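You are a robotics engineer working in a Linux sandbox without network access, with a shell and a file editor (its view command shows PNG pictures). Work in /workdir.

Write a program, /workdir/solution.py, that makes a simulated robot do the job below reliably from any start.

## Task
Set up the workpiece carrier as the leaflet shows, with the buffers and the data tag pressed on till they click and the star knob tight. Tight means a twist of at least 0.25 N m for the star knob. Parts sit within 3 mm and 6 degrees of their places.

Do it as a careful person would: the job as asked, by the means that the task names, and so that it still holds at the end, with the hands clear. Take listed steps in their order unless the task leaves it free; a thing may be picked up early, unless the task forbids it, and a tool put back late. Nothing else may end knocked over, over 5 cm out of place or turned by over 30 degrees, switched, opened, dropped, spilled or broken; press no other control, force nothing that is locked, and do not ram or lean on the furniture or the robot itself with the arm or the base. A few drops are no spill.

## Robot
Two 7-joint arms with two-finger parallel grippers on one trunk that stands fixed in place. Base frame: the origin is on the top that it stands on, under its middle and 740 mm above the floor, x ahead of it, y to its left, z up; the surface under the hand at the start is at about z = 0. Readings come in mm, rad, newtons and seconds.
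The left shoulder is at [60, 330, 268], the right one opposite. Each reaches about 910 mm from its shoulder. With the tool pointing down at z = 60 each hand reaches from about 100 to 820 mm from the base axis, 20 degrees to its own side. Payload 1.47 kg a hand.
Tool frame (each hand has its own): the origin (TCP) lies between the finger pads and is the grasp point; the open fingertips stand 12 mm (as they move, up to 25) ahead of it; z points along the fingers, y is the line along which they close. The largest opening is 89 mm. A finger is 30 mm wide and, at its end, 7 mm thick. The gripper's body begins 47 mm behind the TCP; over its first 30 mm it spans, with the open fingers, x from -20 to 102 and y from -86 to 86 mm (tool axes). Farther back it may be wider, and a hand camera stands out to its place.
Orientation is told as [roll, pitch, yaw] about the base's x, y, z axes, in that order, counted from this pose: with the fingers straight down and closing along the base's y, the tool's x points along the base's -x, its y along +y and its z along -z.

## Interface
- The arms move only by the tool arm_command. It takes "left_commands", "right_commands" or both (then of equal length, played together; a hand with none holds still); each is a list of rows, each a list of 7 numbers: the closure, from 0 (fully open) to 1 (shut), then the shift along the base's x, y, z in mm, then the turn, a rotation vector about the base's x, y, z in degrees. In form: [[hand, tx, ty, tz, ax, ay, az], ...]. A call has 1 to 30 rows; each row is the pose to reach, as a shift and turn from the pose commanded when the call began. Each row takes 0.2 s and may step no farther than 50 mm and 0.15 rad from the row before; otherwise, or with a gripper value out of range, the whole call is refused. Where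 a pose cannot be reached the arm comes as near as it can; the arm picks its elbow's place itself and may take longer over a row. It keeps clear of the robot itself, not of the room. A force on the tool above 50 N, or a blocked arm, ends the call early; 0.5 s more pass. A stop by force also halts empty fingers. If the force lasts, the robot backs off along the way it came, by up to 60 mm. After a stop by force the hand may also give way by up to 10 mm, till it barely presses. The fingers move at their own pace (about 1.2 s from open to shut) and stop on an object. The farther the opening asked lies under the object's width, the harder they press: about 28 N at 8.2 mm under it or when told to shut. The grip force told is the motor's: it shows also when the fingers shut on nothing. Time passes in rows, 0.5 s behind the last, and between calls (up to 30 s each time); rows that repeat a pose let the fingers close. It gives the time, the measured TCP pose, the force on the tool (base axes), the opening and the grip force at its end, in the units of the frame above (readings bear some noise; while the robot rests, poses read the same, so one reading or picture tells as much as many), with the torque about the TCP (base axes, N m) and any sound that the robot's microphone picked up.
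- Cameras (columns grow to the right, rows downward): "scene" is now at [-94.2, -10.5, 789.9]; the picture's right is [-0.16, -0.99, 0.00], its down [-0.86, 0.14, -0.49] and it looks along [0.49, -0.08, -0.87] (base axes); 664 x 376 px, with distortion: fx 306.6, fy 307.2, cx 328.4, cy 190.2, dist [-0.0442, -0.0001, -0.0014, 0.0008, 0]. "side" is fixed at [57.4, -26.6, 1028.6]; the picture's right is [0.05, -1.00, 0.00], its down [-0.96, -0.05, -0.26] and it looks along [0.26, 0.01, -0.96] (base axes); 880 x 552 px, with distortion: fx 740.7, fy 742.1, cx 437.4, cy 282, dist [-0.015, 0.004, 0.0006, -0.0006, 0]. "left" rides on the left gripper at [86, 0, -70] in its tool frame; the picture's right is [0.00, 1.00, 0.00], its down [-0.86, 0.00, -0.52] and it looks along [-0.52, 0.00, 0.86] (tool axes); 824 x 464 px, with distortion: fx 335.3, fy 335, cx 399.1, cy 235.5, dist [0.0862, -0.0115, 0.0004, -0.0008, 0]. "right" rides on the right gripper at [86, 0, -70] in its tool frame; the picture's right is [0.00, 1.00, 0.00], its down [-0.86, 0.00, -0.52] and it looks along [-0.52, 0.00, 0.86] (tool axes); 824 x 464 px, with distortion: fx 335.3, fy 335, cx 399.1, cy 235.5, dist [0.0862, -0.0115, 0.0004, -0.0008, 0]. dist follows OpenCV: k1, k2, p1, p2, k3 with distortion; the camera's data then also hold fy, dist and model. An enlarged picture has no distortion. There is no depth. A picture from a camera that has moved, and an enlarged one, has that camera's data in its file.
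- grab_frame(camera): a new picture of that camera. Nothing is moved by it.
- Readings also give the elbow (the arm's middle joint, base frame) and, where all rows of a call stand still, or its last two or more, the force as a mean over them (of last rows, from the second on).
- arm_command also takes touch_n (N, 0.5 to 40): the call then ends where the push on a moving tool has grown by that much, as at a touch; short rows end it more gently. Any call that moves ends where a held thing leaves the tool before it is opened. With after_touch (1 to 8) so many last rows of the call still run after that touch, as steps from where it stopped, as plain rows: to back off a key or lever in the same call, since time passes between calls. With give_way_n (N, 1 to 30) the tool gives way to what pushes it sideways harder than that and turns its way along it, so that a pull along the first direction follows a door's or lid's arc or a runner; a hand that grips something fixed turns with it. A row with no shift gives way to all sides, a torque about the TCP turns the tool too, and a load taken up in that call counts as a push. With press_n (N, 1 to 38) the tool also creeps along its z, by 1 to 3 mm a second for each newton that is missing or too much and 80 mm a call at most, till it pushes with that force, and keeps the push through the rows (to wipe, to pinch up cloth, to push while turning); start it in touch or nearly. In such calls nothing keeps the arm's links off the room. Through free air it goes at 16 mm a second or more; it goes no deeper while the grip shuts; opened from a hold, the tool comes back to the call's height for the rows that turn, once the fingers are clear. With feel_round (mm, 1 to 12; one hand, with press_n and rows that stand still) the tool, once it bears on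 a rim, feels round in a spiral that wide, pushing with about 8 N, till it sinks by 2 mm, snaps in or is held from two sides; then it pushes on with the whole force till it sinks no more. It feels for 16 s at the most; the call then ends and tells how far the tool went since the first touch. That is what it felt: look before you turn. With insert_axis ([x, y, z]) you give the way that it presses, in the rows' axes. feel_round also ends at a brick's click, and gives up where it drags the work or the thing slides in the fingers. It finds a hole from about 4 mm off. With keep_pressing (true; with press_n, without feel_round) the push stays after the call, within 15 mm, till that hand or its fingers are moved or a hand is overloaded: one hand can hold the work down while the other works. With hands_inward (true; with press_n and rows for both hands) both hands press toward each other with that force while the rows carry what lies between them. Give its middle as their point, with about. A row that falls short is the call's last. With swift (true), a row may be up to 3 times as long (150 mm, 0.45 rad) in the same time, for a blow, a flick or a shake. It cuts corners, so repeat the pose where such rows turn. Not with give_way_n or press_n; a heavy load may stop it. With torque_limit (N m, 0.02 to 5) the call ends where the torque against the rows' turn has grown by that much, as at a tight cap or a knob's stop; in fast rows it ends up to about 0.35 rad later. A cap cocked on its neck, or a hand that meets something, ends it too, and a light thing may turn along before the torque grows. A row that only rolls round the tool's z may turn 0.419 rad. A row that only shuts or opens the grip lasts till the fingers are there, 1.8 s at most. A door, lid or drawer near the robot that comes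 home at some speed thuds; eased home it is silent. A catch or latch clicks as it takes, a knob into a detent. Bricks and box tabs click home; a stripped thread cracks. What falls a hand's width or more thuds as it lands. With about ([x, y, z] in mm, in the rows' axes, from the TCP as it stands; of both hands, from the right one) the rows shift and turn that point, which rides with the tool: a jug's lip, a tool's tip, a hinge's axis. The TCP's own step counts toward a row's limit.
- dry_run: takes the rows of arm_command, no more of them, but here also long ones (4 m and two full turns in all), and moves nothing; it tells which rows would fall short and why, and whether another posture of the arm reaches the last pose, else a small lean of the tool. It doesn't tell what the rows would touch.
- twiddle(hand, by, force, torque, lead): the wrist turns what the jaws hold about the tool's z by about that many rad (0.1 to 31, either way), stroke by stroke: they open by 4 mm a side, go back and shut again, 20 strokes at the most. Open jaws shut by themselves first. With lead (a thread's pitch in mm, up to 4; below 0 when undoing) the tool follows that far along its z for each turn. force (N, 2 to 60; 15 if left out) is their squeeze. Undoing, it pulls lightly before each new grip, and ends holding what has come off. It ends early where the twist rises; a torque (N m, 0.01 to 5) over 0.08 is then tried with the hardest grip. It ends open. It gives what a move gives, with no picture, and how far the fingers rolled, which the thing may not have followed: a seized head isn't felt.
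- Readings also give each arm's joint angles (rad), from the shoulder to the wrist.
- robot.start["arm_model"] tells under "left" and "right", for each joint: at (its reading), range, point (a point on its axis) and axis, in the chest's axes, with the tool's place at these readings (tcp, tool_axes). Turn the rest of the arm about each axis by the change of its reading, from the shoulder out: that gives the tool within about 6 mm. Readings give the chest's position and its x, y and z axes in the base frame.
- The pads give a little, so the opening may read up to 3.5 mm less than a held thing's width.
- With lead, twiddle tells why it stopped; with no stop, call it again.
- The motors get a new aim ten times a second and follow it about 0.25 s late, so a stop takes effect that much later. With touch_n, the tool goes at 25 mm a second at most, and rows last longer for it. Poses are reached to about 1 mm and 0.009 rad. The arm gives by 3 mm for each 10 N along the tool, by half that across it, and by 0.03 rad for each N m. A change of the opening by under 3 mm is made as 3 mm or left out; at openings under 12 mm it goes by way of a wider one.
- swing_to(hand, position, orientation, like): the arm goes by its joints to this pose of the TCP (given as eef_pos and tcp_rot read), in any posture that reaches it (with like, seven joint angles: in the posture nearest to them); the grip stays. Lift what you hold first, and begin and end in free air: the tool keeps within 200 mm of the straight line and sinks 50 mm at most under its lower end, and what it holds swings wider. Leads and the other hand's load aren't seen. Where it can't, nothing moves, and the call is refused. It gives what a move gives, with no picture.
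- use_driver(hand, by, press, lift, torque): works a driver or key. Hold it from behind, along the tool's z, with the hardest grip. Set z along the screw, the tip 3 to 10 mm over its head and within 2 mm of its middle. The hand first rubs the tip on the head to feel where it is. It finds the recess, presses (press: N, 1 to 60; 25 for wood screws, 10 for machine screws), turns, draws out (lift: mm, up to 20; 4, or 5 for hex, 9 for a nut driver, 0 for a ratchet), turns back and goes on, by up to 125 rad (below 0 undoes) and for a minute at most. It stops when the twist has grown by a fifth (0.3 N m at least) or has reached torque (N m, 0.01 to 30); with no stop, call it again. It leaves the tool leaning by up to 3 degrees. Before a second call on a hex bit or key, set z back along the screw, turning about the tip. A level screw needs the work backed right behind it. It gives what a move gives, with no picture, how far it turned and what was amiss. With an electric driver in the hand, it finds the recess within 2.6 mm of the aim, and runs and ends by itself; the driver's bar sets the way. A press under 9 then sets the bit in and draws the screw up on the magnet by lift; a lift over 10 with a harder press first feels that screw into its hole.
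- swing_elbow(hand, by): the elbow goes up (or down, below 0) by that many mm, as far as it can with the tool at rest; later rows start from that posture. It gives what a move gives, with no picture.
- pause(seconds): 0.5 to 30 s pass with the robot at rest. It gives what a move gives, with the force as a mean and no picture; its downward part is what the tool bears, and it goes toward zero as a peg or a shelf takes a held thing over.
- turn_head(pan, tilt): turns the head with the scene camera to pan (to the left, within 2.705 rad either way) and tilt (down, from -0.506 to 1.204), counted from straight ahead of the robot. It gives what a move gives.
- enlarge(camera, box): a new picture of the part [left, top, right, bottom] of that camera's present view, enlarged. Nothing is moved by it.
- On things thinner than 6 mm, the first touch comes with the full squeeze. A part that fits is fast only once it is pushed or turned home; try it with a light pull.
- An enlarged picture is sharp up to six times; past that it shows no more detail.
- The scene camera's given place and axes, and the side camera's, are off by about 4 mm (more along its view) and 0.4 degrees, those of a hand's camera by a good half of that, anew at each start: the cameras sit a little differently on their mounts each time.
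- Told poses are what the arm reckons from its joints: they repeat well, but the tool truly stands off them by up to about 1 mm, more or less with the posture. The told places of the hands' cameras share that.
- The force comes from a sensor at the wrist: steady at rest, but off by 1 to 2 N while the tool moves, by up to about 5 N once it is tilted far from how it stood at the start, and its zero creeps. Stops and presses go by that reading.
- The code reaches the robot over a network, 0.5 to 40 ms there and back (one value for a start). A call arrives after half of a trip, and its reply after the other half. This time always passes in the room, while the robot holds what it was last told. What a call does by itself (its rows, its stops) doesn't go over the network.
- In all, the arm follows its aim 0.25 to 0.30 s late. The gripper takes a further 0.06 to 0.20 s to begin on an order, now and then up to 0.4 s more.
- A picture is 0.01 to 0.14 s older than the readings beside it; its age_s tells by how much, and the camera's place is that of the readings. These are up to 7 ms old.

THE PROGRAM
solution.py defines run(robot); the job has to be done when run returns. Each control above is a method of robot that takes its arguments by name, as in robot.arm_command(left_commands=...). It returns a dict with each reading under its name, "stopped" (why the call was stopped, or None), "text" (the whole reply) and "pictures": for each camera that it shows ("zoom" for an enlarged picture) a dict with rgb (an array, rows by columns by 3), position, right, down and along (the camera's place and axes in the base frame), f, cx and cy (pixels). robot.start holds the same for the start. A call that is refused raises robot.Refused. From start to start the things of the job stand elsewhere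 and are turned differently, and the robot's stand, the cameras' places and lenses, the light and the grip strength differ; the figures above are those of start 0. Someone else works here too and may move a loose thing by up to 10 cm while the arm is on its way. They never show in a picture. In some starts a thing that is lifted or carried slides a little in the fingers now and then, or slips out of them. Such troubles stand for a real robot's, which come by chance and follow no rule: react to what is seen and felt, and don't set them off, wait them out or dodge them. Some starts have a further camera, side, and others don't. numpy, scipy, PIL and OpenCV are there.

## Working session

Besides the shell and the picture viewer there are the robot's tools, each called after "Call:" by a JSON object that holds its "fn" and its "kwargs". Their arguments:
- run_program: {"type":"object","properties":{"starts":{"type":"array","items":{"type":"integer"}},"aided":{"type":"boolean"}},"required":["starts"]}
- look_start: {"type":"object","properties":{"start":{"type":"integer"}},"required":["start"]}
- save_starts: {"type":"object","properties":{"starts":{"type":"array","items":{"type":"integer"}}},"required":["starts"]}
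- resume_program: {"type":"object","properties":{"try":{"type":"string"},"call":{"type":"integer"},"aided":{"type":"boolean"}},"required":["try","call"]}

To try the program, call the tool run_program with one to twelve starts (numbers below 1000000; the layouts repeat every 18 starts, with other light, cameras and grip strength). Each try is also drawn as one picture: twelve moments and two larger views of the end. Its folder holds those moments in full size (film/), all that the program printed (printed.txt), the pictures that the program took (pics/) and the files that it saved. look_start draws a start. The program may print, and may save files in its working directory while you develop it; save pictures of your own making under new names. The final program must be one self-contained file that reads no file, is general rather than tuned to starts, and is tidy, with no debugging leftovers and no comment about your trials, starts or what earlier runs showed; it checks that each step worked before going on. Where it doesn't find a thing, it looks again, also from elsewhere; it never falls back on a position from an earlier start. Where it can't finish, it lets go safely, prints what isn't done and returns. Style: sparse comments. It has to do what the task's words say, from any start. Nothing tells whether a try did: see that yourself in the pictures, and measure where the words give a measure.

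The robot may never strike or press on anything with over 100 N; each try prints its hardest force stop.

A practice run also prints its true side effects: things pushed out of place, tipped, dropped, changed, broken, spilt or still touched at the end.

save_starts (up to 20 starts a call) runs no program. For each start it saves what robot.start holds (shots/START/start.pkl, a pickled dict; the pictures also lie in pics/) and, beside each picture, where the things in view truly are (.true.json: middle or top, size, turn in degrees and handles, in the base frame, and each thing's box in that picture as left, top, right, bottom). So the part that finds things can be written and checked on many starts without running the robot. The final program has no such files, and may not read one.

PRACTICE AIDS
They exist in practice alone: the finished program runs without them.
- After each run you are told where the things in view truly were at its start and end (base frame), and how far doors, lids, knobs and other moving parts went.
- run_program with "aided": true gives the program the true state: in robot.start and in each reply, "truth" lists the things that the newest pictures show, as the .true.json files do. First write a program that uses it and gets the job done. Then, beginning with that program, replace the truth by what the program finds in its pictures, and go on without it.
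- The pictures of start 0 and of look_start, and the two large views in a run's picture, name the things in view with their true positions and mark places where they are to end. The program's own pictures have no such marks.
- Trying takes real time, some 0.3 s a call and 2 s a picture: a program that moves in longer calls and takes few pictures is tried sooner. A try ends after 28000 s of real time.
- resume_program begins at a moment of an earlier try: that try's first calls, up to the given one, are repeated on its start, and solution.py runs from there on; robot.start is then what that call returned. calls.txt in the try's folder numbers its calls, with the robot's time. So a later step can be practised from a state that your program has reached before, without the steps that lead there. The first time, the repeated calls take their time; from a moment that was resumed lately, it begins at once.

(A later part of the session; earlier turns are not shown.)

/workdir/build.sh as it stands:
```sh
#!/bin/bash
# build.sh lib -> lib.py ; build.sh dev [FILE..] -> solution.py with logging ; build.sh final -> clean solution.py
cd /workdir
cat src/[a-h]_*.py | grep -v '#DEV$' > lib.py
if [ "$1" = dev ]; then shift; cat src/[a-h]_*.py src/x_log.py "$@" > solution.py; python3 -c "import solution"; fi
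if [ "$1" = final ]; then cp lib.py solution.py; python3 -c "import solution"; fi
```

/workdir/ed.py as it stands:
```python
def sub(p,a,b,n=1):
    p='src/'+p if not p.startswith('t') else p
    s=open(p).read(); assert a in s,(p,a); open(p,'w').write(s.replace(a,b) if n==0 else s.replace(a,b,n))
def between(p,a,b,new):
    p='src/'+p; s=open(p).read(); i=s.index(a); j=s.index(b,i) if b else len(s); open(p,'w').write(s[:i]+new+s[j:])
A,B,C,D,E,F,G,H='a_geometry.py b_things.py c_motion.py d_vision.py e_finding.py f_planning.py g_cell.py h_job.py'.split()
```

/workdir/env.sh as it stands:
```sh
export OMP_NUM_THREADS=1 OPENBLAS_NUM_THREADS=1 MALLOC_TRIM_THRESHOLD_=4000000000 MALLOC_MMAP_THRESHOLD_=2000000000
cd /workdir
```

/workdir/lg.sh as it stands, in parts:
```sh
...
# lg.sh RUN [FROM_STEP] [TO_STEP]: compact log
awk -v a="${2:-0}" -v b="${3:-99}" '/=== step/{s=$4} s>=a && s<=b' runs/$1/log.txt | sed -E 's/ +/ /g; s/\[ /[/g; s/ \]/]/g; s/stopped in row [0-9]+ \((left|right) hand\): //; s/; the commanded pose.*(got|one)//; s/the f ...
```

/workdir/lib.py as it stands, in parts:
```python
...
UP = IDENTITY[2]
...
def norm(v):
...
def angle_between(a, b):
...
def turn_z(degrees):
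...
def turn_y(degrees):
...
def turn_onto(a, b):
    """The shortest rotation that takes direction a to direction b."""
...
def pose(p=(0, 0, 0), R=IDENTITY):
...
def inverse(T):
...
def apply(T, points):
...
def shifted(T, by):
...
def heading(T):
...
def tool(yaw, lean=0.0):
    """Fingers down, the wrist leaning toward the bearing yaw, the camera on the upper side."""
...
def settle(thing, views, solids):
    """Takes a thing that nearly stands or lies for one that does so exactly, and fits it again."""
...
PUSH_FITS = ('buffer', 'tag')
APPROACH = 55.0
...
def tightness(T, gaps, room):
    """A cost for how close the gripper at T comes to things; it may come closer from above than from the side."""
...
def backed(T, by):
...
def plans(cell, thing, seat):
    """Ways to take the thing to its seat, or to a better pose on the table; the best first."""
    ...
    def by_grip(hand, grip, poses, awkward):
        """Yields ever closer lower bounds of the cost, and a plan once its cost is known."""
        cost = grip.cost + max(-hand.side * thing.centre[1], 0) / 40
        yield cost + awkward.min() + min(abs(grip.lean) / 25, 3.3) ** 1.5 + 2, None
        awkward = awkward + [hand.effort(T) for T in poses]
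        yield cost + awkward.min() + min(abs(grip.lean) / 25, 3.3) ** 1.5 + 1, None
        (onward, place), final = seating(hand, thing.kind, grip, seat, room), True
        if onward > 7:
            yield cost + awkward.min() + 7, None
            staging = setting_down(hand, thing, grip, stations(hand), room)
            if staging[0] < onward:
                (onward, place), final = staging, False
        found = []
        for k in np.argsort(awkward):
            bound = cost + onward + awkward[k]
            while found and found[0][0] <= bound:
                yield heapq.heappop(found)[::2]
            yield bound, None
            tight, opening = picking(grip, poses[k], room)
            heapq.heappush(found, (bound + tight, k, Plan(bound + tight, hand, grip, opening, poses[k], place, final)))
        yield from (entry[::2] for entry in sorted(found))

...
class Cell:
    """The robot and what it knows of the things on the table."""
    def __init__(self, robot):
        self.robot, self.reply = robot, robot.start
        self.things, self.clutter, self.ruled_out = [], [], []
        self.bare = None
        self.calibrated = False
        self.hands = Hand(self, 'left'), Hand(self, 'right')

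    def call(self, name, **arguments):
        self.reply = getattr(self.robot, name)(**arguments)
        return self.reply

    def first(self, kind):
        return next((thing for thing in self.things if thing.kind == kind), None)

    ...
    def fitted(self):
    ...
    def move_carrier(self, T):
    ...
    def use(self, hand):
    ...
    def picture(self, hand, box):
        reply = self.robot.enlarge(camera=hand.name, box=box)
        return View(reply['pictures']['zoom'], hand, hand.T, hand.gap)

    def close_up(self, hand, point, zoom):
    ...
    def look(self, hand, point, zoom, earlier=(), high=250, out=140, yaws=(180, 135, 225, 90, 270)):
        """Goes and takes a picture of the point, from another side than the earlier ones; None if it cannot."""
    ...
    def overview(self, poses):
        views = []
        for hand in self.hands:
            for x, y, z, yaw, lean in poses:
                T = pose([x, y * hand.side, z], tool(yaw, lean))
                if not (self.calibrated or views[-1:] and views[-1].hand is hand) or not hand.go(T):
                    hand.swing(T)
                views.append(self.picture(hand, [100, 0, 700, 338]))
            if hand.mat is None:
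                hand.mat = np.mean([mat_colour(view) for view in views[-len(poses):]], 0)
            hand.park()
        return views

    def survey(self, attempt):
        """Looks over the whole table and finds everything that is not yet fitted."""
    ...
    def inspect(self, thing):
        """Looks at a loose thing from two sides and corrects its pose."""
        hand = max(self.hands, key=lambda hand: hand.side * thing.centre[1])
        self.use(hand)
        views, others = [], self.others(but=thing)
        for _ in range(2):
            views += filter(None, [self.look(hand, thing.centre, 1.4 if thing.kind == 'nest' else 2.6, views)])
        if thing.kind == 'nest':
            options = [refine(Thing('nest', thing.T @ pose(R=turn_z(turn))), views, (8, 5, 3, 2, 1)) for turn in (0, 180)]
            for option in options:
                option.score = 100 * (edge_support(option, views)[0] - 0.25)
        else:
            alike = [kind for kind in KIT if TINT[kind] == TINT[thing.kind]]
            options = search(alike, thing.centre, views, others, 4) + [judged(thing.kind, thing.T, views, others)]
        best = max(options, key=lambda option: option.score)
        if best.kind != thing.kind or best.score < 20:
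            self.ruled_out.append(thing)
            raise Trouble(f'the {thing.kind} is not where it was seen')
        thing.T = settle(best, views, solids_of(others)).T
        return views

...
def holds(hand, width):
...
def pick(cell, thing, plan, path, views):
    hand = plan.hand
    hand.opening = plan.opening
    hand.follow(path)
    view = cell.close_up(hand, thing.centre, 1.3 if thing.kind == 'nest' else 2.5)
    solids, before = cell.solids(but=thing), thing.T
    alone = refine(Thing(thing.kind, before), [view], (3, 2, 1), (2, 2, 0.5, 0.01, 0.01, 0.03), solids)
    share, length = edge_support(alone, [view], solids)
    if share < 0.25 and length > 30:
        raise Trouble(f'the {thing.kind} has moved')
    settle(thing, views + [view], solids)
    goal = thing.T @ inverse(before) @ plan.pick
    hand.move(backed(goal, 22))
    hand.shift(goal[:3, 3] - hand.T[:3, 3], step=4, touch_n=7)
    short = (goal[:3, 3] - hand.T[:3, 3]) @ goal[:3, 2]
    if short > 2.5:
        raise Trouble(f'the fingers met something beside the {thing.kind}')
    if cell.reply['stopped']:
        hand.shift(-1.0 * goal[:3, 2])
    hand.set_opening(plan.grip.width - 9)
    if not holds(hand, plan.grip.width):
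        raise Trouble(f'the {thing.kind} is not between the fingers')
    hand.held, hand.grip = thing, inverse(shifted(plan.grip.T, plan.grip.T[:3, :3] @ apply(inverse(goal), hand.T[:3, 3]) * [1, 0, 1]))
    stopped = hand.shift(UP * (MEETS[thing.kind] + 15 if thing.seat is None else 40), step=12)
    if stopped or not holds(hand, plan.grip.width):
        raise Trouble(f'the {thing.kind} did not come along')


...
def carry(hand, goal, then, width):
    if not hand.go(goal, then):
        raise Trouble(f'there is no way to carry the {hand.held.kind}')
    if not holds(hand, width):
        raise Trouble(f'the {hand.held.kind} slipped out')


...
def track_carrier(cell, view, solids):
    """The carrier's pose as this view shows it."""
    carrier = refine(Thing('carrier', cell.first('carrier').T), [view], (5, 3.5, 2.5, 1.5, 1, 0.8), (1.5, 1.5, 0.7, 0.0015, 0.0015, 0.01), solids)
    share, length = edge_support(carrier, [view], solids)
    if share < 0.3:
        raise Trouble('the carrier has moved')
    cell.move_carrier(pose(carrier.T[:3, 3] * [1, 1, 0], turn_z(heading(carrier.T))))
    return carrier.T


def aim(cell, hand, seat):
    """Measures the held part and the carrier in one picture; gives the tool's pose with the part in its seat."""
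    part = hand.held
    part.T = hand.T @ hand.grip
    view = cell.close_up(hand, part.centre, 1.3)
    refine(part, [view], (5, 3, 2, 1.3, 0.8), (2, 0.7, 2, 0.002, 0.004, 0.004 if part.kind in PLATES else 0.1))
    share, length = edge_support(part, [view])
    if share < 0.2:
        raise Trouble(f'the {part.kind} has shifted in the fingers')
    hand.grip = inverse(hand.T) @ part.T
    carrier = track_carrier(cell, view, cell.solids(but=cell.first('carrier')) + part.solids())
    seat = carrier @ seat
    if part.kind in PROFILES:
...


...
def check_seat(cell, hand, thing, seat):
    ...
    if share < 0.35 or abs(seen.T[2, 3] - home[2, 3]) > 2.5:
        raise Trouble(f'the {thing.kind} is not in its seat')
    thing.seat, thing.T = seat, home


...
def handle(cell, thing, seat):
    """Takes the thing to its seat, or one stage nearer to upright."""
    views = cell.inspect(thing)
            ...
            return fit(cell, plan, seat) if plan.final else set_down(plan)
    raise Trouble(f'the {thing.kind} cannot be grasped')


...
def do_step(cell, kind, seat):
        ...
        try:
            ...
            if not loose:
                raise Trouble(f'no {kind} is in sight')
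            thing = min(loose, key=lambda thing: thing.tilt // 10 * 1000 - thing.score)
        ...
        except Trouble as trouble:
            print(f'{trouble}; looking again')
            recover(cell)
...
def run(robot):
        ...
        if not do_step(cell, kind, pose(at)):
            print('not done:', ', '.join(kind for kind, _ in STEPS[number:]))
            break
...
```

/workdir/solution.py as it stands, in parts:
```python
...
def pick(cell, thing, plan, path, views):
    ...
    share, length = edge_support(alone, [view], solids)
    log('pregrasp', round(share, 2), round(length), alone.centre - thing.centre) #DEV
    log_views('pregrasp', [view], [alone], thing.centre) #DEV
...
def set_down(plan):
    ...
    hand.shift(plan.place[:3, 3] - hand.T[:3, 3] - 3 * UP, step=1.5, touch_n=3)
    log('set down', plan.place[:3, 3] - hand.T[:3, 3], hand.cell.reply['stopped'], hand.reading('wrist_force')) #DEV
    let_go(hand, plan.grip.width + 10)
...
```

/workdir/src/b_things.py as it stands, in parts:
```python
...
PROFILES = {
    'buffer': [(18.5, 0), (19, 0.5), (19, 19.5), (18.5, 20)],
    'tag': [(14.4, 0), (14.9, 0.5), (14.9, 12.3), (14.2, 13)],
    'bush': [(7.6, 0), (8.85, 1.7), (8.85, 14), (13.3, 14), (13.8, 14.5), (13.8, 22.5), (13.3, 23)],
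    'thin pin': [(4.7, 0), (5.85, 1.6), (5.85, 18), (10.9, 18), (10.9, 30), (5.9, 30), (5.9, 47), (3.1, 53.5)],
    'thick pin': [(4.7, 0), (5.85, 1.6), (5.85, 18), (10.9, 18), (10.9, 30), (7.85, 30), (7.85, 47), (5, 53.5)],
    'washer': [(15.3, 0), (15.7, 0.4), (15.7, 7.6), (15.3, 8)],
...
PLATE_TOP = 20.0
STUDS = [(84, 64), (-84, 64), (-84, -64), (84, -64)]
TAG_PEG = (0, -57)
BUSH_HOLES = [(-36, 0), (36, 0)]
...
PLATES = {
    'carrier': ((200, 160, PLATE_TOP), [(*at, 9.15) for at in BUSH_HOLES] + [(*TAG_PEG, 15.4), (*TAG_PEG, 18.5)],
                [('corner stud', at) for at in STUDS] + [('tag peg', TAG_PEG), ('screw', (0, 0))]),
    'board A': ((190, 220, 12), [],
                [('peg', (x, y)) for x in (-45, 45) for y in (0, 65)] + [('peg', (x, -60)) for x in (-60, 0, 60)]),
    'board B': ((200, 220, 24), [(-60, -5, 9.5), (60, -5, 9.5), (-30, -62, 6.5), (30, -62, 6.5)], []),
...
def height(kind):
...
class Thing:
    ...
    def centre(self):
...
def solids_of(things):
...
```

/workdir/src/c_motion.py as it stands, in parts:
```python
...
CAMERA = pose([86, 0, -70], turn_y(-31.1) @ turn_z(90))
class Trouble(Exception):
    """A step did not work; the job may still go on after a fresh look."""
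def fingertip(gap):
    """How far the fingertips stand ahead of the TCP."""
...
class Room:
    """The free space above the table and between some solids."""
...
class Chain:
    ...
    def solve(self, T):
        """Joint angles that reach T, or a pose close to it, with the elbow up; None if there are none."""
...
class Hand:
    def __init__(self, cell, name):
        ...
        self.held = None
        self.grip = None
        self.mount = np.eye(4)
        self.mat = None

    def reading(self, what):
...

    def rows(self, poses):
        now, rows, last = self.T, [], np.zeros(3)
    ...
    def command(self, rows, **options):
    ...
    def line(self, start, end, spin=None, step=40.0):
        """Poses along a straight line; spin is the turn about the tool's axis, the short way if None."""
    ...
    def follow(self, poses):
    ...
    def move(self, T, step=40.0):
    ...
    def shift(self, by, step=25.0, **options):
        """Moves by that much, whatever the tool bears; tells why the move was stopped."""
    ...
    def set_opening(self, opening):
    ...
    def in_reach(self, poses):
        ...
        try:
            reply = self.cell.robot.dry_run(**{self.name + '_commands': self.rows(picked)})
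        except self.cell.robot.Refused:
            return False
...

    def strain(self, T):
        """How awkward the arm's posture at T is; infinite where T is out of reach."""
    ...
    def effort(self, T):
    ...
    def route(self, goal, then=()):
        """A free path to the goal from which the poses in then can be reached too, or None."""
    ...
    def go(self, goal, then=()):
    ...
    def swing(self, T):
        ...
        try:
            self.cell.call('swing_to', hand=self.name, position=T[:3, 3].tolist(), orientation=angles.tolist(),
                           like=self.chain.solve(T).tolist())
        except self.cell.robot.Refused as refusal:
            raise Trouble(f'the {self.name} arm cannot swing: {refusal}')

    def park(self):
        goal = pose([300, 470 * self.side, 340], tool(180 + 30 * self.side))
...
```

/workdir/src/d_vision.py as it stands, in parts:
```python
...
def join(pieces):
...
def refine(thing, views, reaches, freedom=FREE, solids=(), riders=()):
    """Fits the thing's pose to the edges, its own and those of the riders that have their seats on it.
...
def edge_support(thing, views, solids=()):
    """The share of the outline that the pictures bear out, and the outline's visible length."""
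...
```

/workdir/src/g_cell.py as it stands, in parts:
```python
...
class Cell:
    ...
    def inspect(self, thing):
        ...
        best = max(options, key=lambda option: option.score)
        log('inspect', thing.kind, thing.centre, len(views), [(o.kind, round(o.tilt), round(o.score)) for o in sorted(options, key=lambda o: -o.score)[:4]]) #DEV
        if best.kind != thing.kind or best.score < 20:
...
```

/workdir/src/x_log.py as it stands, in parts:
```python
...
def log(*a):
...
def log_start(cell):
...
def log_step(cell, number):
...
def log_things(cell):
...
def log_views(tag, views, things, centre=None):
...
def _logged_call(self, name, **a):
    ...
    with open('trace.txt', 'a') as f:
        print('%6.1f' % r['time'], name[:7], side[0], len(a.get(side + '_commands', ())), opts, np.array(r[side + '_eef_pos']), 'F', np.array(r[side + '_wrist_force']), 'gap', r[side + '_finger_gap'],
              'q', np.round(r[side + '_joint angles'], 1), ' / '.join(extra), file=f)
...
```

```bash
cd /workdir && . env.sh && cat > src/h_job.py <<'E'

# ---------------------------------------------------------------- the job

# The leaflet's steps: the part and its seat on the carrier.
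STEPS = ([('buffer', (*at, PLATE_TOP)) for at in STUDS] + [('tag', (*TAG_PEG, PLATE_TOP))]
         + [('bush', (*at, 6)) for at in BUSH_HOLES]
         + [('thin pin', (*BUSH_HOLES[0], 11)), ('thick pin', (*BUSH_HOLES[1], 11))]
         + [('nest', (0, 0, 41)), ('washer', (0, 0, 57)), ('knob', (0, 0, 65))])
# How high above its seat a part meets its post or hole, and how low it has to get to count as threaded on.
MEETS = {'buffer': 15, 'tag': 9, 'bush': 14, 'thin pin': 18, 'thick pin': 18, 'nest': 36, 'washer': 20, 'knob': 12}
ENTERED = {'buffer': 8, 'tag': 4, 'bush': 4, 'thin pin': 6, 'thick pin': 6, 'nest': 4, 'washer': 6, 'knob': 10.3}
HOVER = 18
PRESS_N = 36
KNOB_TORQUE = 0.4
THREAD_PITCH = 1.25


def pick(cell, thing, plan, path, views):
    hand = plan.hand
    hand.follow(path)
    view = cell.close_up(hand, thing.centre, 1.3 if thing.kind == 'nest' else 2.5)
    solids, before = cell.solids(but=thing), thing.T
    alone = refine(Thing(thing.kind, before), [view], (3, 2, 1), (2, 2, 0.5, 0.01, 0.01, 0.03), solids)
    share, length = edge_support(alone, [view], solids)
    log('pregrasp', view.n, round(share, 2), round(length), alone.centre - thing.centre) #DEV
    log_views('pregrasp', [view], [alone], thing.centre) #DEV
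    if share < 0.3 and length > 30:
        raise Trouble(f'the {thing.kind} has moved')
    settle(thing, views + [view], solids)
    goal = shifted(plan.pick, thing.centre - apply(before, UP * height(thing.kind) / 2))
    hand.move(backed(goal, 22))
    stopped = hand.shift(goal[:3, 3] - hand.T[:3, 3], step=4, touch_n=7)
    log('  down', goal[:3, 3] - hand.T[:3, 3], bool(stopped), thing.centre, round(thing.tilt)) #DEV
    if (goal[:3, 3] - hand.T[:3, 3]) @ goal[:3, 2] > 2.5:
        raise Trouble(f'the fingers met something beside the {thing.kind}')
    if stopped:
        hand.shift(-goal[:3, 2])
    hand.set_opening(plan.grip.width - 9)
    log('  shut', hand.gap, plan.grip.width, hand.reading('wrist_force')) #DEV
    if not -5 < hand.gap - plan.grip.width < 3:
        raise Trouble(f'the {thing.kind} is not between the fingers')
    hand.held, hand.origin = thing, hand.T
    hand.grip = inverse(plan.grip.T @ pose(apply(inverse(goal), hand.T[:3, 3]) * [1, 0, 1]))
    if hand.shift(UP * 30, step=5, touch_n=15) or not hand.holds():
        raise Trouble(f'the {thing.kind} did not come along')


def let_go(hand, opening):
    if hand.held:
        hand.held.T, hand.held.squeeze = hand.T @ hand.grip, 1.0
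    hand.set_opening(opening)
    hand.held = None
    hand.shift(-APPROACH * hand.T[:3, 2])


def carry(hand, goal, then):
    if not hand.go(goal, then):
        raise Trouble(f'there is no way to carry the {hand.held.kind}')
    if not hand.holds():
        raise Trouble(f'the {hand.held.kind} slipped out')


def set_down(hand, place):
    carry(hand, shifted(place, UP * 30), [place])
    stopped = hand.shift(-UP * 22, step=5, touch_n=5)
    if not stopped:
        stopped = hand.shift(place[:3, 3] - hand.T[:3, 3] - UP, step=1.2, touch_n=3)
    log('set down', place[:3, 3] - hand.T[:3, 3], bool(stopped), hand.reading('wrist_force')) #DEV
    let_go(hand, hand.gap + 11)


def track_carrier(cell, view, covers):
    """The carrier's pose as this view shows it, with the view's own error in height and slant."""
    known = cell.first('carrier').T
    carrier = refine(Thing('carrier', known), [view], (5, 3.5, 2.5, 1.5, 1, 0.8), (1.5, 1.5, 0.7, 0.0015, 0.0015, 0.01),
                     covers, cell.fitted())
    riders = [Thing(thing.kind, carrier.T @ thing.seat) for thing in cell.fitted()]
    share, length = edge_support(carrier, [view], covers + solids_of(riders))
    log('carrier', view.n, round(share, 2), round(length), carrier.T[:3, 3] - known[:3, 3], round(heading(carrier.T) - heading(known), 2)) #DEV
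    if share < 0.45 * length / (length + 10):
        raise Trouble('the carrier has moved')
    cell.move_carrier(pose(carrier.T[:3, 3] * [1, 1, 0], turn_z(heading(carrier.T))))
    return carrier.T


def measure_held(hand, view):
    """Finds the part between the fingers, where it may have slid or turned."""
    part, options = hand.held, []
    spin = 0.004 if part.kind in PLATES else 0.1
    for slid, tilt, freedom in [(0, 0, 0.004)] + [(slid, tilt, 0.15) for slid in (0, 6) for tilt in (0, -10, 10)]:
        option = Thing(part.kind, shifted(hand.T, -UP * slid) @ pose(R=turn_y(tilt)) @ hand.grip)
        option.squeeze = min((hand.gap + 0.8) / 38, 1) if part.kind == 'buffer' else 1
        refine(option, [view], (5, 3, 2, 1.3, 0.8), (2, 0.7, 2, 0.002, freedom, spin))
        options.append((edge_support(option, [view])[0] - 0.07 * bool(options), option))
    share, best = max(options, key=lambda option: option[0])
    log('in hand', round(share, 2), np.array([o[0] for o in options]), (inverse(hand.T) @ best.T - hand.grip)[:3, 3], round(best.tilt, 1)) #DEV
    if share < 0.35:
        raise Trouble(f'the {part.kind} has shifted in the fingers')
    part.T, part.squeeze, hand.grip = best.T, best.squeeze, inverse(hand.T) @ best.T


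def aim(cell, hand, seat):
    """Measures the held part and the carrier in one picture; gives the tool's pose with the part in its seat."""
    part = hand.held
    view = cell.close_up(hand, apply(hand.T @ hand.grip, UP * height(part.kind) / 2), 1.3)
    measure_held(hand, view)
    home = track_carrier(cell, view, part.solids()) @ seat
    log_views('aim', [view], [part, Thing('carrier', home @ inverse(seat))]) #DEV
    if part.kind in PROFILES:
        home = pose(home[:3, 3], turn_onto(part.axis, UP) @ part.T[:3, :3])
    return home @ inverse(hand.grip)


def lower(hand, goal):
    """Lowers the held part till it bears; gives the height that is left to the goal."""
    stopped = hand.shift(UP * (goal[2, 3] - hand.T[2, 3] - 1.5), step=1.6, touch_n=6)
    log('  lower', hand.T[:3, 3] - goal[:3, 3], bool(stopped)) #DEV
    if not hand.holds():
        raise Trouble(f'the {hand.held.kind} slipped out')
    return hand.T[2, 3] - goal[2, 3]


def press(hand, force, **options):
    hand.command(hand.rows([hand.T] * 8), press_n=force, insert_axis=[0, 0, -1], **options)


def insert(cell, hand, seat):
    kind = hand.held.kind
    for _ in range(3):
        hover, goal = hand.T, aim(cell, hand, seat)
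        above = shifted(goal, UP * (MEETS[kind] + 4))
        hand.move(above)
        if norm(above[:2, 3] - hand.T[:2, 3]) > 0.4:
            hand.move(above)
        left = lower(hand, goal)
        for _ in range(2):
            if left > ENTERED[kind]:
                press(hand, 12, feel_round=3)
                log('  feel', hand.T[:3, 3] - goal[:3, 3], cell.reply['stopped']) #DEV
                left = lower(hand, goal)
        if left <= ENTERED[kind]:
            return
        if hand.shift(UP * (hover[2, 3] - hand.T[2, 3]), step=4, touch_n=15):
            break
    raise Trouble(f'the {kind} does not go into its seat')


def screw_on(cell, hand):
    """Turns the knob till the twist has risen; tells whether it has."""
    for _ in range(6):
        reply = cell.call('twiddle', hand=hand.name, by=31, force=25, torque=KNOB_TORQUE, lead=THREAD_PITCH)
        log('  twiddle', hand.T[:3, 3], reply['stopped']) #DEV
        hand.opening, hand.held = hand.gap, None
        if reply['stopped']:
            return 'torque asked' in reply['stopped']
    return False


def check_seat(cell, hand, thing, seat):
    point = apply(cell.first('carrier').T @ seat, UP * height(thing.kind))
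    steep = angle_between((hand.T @ CAMERA)[:3, 3] - point, UP) < 18
    view = steep and cell.look(hand, point, 1.6) or cell.close_up(hand, point, 1.3)
    thing.seat, solids = None, cell.solids(but=thing)
    home = track_carrier(cell, view, thing.solids()) @ seat
    options = [refine(Thing(thing.kind, home @ pose(R=turn_z(spin))), [view], (3, 2, 1.2, 0.8), (0.1, 0.1, 5, 0.001, 0.001, 0.3), solids)
               for spin in ((0, 15, 30, 45) if thing.kind == 'knob' else (0,))]
    share, seen = max(((edge_support(option, [view], solids)[0], option) for option in options), key=lambda pair: pair[0])
    log('seat', thing.kind, round(share, 2), seen.T[:3, 3] - home[:3, 3], round(seen.tilt, 1)) #DEV
    log_views('seat', [view], [seen, cell.first('carrier')]) #DEV
    if share < 0.42 or abs(seen.T[2, 3] - home[2, 3]) > 2.5:
        raise Trouble(f'the {thing.kind} is not in its seat')
    thing.seat, thing.T = seat, cell.first('carrier').T @ seat


def fit(cell, plan, seat):
    hand, thing = plan.hand, plan.hand.held
    carry(hand, shifted(plan.place, UP * (MEETS[thing.kind] + HOVER)), [plan.place])
    insert(cell, hand, seat)
    if thing.kind in PUSH_FITS and not cell.fast:
        press(hand, PRESS_N)
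        log('  press', hand.T[:3, 3], cell.fast, hand.reading('wrist_force'), cell.reply['stopped']) #DEV
    if thing.kind == 'knob':
        cell.fast = screw_on(cell, hand)
        thing.T = cell.first('carrier').T @ seat
    let_go(hand, max(hand.opening, hand.gap + 6, plan.grip.width + 6))
    check_seat(cell, hand, thing, seat)


def fasten(cell, thing):
    """Presses or screws home, with an empty hand, a part that sits on its post."""
    room = Room(cell.solids(but=thing))
    opening, reach = (56, fingertip(40) - 11) if thing.kind == 'knob' else (0, fingertip(0) + 3)
    poses = [pose(thing.T[:3, 3] + UP * (height(thing.kind) + reach), tool(yaw, lean)) for yaw in range(0, 360, 30)
             for lean in ((0,) if thing.kind == 'knob' else (0, -15, 15))]
    options = [(hand.effort(T) + tightness(T, [opening], room) + 8 * abs(T[2, 0]), hand, T) for hand in cell.hands for T in poses]
    for cost, hand, T in sorted(options, key=lambda option: option[0])[:8]:
        cell.use(hand)
        hand.opening = opening
        if np.isfinite(cost) and hand.go(shifted(T, UP * 40), [T]):
            hand.set_opening(opening)
            known, seat = cell.first('carrier').T, thing.seat
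            track_carrier(cell, cell.close_up(hand, thing.centre, 1.3), [])
            hand.move(shifted(cell.first('carrier').T @ inverse(known) @ T, UP * 12))
            hand.shift(-UP * 12, step=2, touch_n=6)
            if thing.kind == 'knob':
                cell.fast = screw_on(cell, hand)
            else:
                press(hand, 38)
                if not cell.fast:
                    hand.shift(-UP * 20, step=1.5, touch_n=40)
            log('  fasten', hand.T[:3, 3] - T[:3, 3], cell.fast) #DEV
            hand.shift(UP * APPROACH)
            hand.set_opening(70)
            return check_seat(cell, hand, thing, seat)
    raise Trouble(f'the {thing.kind} is out of reach')


def handle(cell, thing, seat):
    """Takes the thing to its seat, or one stage nearer to upright."""
    views = cell.inspect(thing)
    for plan in itertools.islice(plans(cell, thing, cell.first('carrier').T @ seat), 25):
        cell.use(plan.hand)
        plan.hand.opening = plan.opening
        path = plan.hand.route(backed(plan.pick, APPROACH), [plan.pick, shifted(plan.pick, UP * 30)])
        log('plan', plan.hand.name, round(plan.cost, 2), 'b', plan.grip.lean, 'w', plan.grip.width, round(plan.opening - plan.grip.width), 'final' * plan.final, 'NOPATH' * (not path), plan.pick[:3, 2], plan.place[:3, 3].round(), plan.place[:3, 2]) #DEV
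        if path:
            cell.tried.append(plan.pick)
            pick(cell, thing, plan, path, views)
            if plan.final:
                return fit(cell, plan, seat)
            set_down(plan.hand, plan.place)
            thing.set_down = True
            return cell.tried.pop()
    raise Trouble(f'the {thing.kind} cannot be grasped')


def recover(cell):
    """Puts back what a hand still holds and takes the hands clear."""
    for hand in cell.hands:
        try:
            if hand.held and hand.holds():
                set_down(hand, hand.origin)
        except Trouble:
            if hand.holds():
                hand.shift(-UP * 140, step=5, touch_n=4)
        if hand.held or hand.T[2, 3] < 110:
            let_go(hand, hand.gap + 10)


def choose(cell, kind, seat):
    """The part for this seat: one that already sits there, or else the easiest loose one."""
    loose = [thing for thing in cell.things if thing.kind == kind and thing.seat is None]
    for thing in loose:
        offset = apply(inverse(cell.first('carrier').T @ seat), thing.T[:3, 3])
        if thing.tilt < 12 and norm(offset[:2]) < 3.5 and offset[2] < ENTERED[kind] + 1:
            thing.seat = seat
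            return thing
    if not loose:
        raise Trouble(f'no {kind} is in sight')
    return min(loose, key=lambda thing: thing.tilt // 10 * 1000 - thing.score)


def do_step(cell, kind, seat):
    cell.fast, cell.tried, cell.ruled_out = False, [], []
    thing, troubles, stale = None, 0, not cell.things
    for _ in range(16):
        try:
            if stale:
                cell.survey(troubles)
                log_things(cell) #DEV
                stale = False
            if thing is None or thing.seat is None:
                thing = choose(cell, kind, seat)
            if thing.seat is None:
                handle(cell, thing, seat)
            if thing.seat is not None and kind in (*PUSH_FITS, 'knob') and not cell.fast:
                fasten(cell, thing)
                if not cell.fast:
                    raise Trouble(f'the {kind} is not fast yet')
            if thing.seat is not None:
                return True
        except Trouble as trouble:
            print(f'{trouble}; looking again')
            log('TROUBLE', trouble) #DEV
            recover(cell)
            troubles, stale = troubles + 1, True
            if troubles > 3:
                break
    return False


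def run(robot):
    cell = Cell(robot)
    log_start(cell) #DEV
    for hand in cell.hands:
        hand.move(pose([min(hand.T[0, 3], 400), hand.T[1, 3], 380], hand.T[:3, :3]))
    for number, (kind, at) in enumerate(STEPS):
        log('=== step', number, kind); log_step(cell, number) #DEV
        if not do_step(cell, kind, pose(at)):
            print('not done:', ', '.join(kind for kind, _ in STEPS[number:]))
            break
    for hand in cell.hands:
        hand.park()
E
python3 - <<'EOF'
from ed import *
sub(C,"        self.grip = None\n","        self.grip = None\n        self.origin = None\n")
sub(C,"    def rows(self, poses):","""    def holds(self):
        return self.gap > self.opening + 3

    def rows(self, poses):""")
between(C,"        try:\n            reply = self.cell.robot.dry_run","    def strain",'''        try:
            return 'fall short' not in self.cell.ask('dry_run', **{self.name + '_commands': self.rows(picked)})['text']
        except Trouble:
            return False

''')
between(C,"        try:\n            self.cell.call('swing_to'","    def park",'''        self.cell.call('swing_to', hand=self.name, position=T[:3, 3].tolist(), orientation=angles.tolist(),
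                       like=self.chain.solve(T).tolist())

''')
sub(G,"self.things, self.clutter, self.ruled_out = [], [], []","self.things, self.clutter, self.ruled_out, self.tried = [], [], [], []\n        self.fast = False")
between(G,"    def call(self","    def first(",'''    def ask(self, name, **arguments):
        try:
            reply = getattr(self.robot, name)(**arguments)
        except self.robot.Refused as refusal:
            raise Trouble(f'{name} was refused: {refusal}')
        self.fast |= any(line.startswith('heard') and ('snap' in line or 'click' in line) for line in reply['text'].splitlines())
        return reply

    def call(self, name, **arguments):
        self.reply = self.ask(name, **arguments)
        return self.reply

''')
sub(G,"self.robot.enlarge(camera=hand.name, box=box)","self.ask('enlarge', camera=hand.name, box=box)")
sub(G,"""        for hand in self.hands:
            for x, y, z, yaw, lean in poses:""","""        for hand in self.hands:
            if self.calibrated:
                self.use(hand)
            for x, y, z, yaw, lean in poses:""")
sub(G,"""        hand = max(self.hands, key=lambda hand: hand.side * thing.centre[1])
        self.use(hand)
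        views, others = [], self.others(but=thing)
        for _ in range(2):
            views += filter(None, [self.look(hand, thing.centre, 1.4 if thing.kind == 'nest' else 2.6, views)])
""","""        views, others = [], self.others(but=thing)
        for hand in sorted(self.hands * 2, key=lambda hand: -hand.side * thing.centre[1] + hand.side * 1e-6):
            if len(views) < 2:
                self.use(hand)
                views += filter(None, [self.look(hand, thing.centre, 1.4 if thing.kind == 'nest' else 2.6, views)])
""")
sub(G,"log('inspect', thing.kind, thing.centre, len(views),","log('inspect', thing.kind, thing.centre, [v.n for v in views],")
sub(F,"        cost = grip.cost + max(-hand.side * thing.centre[1], 0) / 40\n","""        cost = grip.cost + max(-hand.side * thing.centre[1], 0) / 40
        for T in cell.tried:
            awkward = awkward + 1.5 * (np.abs(poses - T)[:, :3] < [0.3, 0.3, 0.3, 15]).all((1, 2))
""")
EOF
./build.sh dev; cat /tmp/t5.out
```

```text
18
   thick pin 15s t89>[l c18.9 w12+10 b-90 lean-14 151,5 az59 ln0](t89) t89>[l c8.1 w16+5 b-40 lean51 seat]
19
   bush 9s t69>[r c16.2 w28+10 b-90 lean-22 448,-626 az240 ln0](t89) t89>[r c11.8 w28+10 b60 lean-29 442,-635 az240 ln60](t0) t0>[r c2.5 w28+10 b0 lean0 seat]
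11
   tag 14s t89>[l c16.0 w30+9 b-90 lean-14 519,243 az180 ln0](t89) t89>[l c13.0 w30+9 b-40 lean51 538,244 az180 ln-15](t25) t0>[l c1.9 w30+9 b0 lean0 seat]
   bush 9s t67>[r c10.3 w28+10 b30 lean-38 443,-539 az240 ln30](t0) t0>[r c2.6 w28+10 b0 lean0 seat]
   knob 19s t179>[r c18.5 w18+10 b150 lean-30 438,-547 az240 ln50](t100) t89>[r c11.6 w38+10 b60 lean-29 444,-536 az240 ln55](t5) t0>[r c1.9 w38+10 b0 lean0 seat]
20
21
   bush 9s t69>[r c11.4 w28+10 b40 lean-30 419,-635 az240 ln40](t0) t0>[r c2.6 w28+10 b0 lean0 seat]
   thick pin 11s t89 NONE
23
   washer 15s t0>[r c11.3 w31+10 b0 lean0 seat]
22
   bush 27s t121>[r c18.3 w28+10 b120 lean-7 447,-627 az240 ln20](t99) t89>[r c11.8 w28+10 b60 lean-29 442,-635 az240 ln60](t0) t0>[r c2.7 w28+10 b0 lean0 seat]
   bush 18s t179>[r c19.2 w18+10 b150 lean-29 438,-644 az240 ln45](t105) t89>[r c11.8 w28+10 b60 lean-29 442,-635 az240 ln60](t0) t0>[r c2.6 w28+10 b0 lean0 seat]
   thin pin 11s t90>[r c15.2 w12+10 b90 lean-15 464,-597 az60 ln0](t89) t89>[r c6.2 w12+10 b-30 lean59 seat]
```

```bash
cd /workdir && ls && wc -l src/*.py && tail -80 /tmp/t5.out; ps aux | grep python | head
```

```text
build.sh
calall.py
colstat.py
dev.py
ed.py
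env.sh
fitdims.py
fitknob.py
fitparts.py
lg.sh
lib.py
mont.py
pics
runs
shots
show.py
solution.py
src
start0
t1.py
t10.py
t2.py
t3.py
t4.py
t5.py
t6.py
t7.py
t8.py
t9.py
v
   125 src/a_geometry.py
   114 src/b_things.py
   273 src/c_motion.py
   348 src/d_vision.py
   267 src/e_finding.py
    60 src/exp1.py
    58 src/exp2.py
    34 src/exp3.py
    40 src/exphead.py
   210 src/f_planning.py
   174 src/g_cell.py
   303 src/h_job.py
    29 src/kin0.py
    77 src/x_collect.py
    43 src/x_log.py
  2155 total
18
   thick pin 15s t89>[l c18.9 w12+10 b-90 lean-14 151,5 az59 ln0](t89) t89>[l c8.1 w16+5 b-40 lean51 seat]
19
   bush 9s t69>[r c16.2 w28+10 b-90 lean-22 448,-626 az240 ln0](t89) t89>[r c11.8 w28+10 b60 lean-29 442,-635 az240 ln60](t0) t0>[r c2.5 w28+10 b0 lean0 seat]
11
   tag 14s t89>[l c16.0 w30+9 b-90 lean-14 519,243 az180 ln0](t89) t89>[l c13.0 w30+9 b-40 lean51 538,244 az180 ln-15](t25) t0>[l c1.9 w30+9 b0 lean0 seat]
   bush 9s t67>[r c10.3 w28+10 b30 lean-38 443,-539 az240 ln30](t0) t0>[r c2.6 w28+10 b0 lean0 seat]
   knob 19s t179>[r c18.5 w18+10 b150 lean-30 438,-547 az240 ln50](t100) t89>[r c11.6 w38+10 b60 lean-29 444,-536 az240 ln55](t5) t0>[r c1.9 w38+10 b0 lean0 seat]
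20
21
   bush 9s t69>[r c11.4 w28+10 b40 lean-30 419,-635 az240 ln40](t0) t0>[r c2.6 w28+10 b0 lean0 seat]
   thick pin 11s t89 NONE
23
   washer 15s t0>[r c11.3 w31+10 b0 lean0 seat]
22
   bush 27s t121>[r c18.3 w28+10 b120 lean-7 447,-627 az240 ln20](t99) t89>[r c11.8 w28+10 b60 lean-29 442,-635 az240 ln60](t0) t0>[r c2.7 w28+10 b0 lean0 seat]
   bush 18s t179>[r c19.2 w18+10 b150 lean-29 438,-644 az240 ln45](t105) t89>[r c11.8 w28+10 b60 lean-29 442,-635 az240 ln60](t0) t0>[r c2.6 w28+10 b0 lean0 seat]
   thin pin 11s t90>[r c15.2 w12+10 b90 lean-15 464,-597 az60 ln0](t89) t89>[r c6.2 w12+10 b-30 lean59 seat]
25
24
   bush 24s t179>[r c18.5 w18+10 b160 lean-19 415,-641 az240 ln55](t105) t89>[r c11.8 w28+10 b60 lean-29 419,-634 az240 ln55](t5) t0>[r c2.6 w28+10 b0 lean0 seat]
agent     3693  0.0  0.0   4320  2624 ?        S    07:20   0:00 grep python
```

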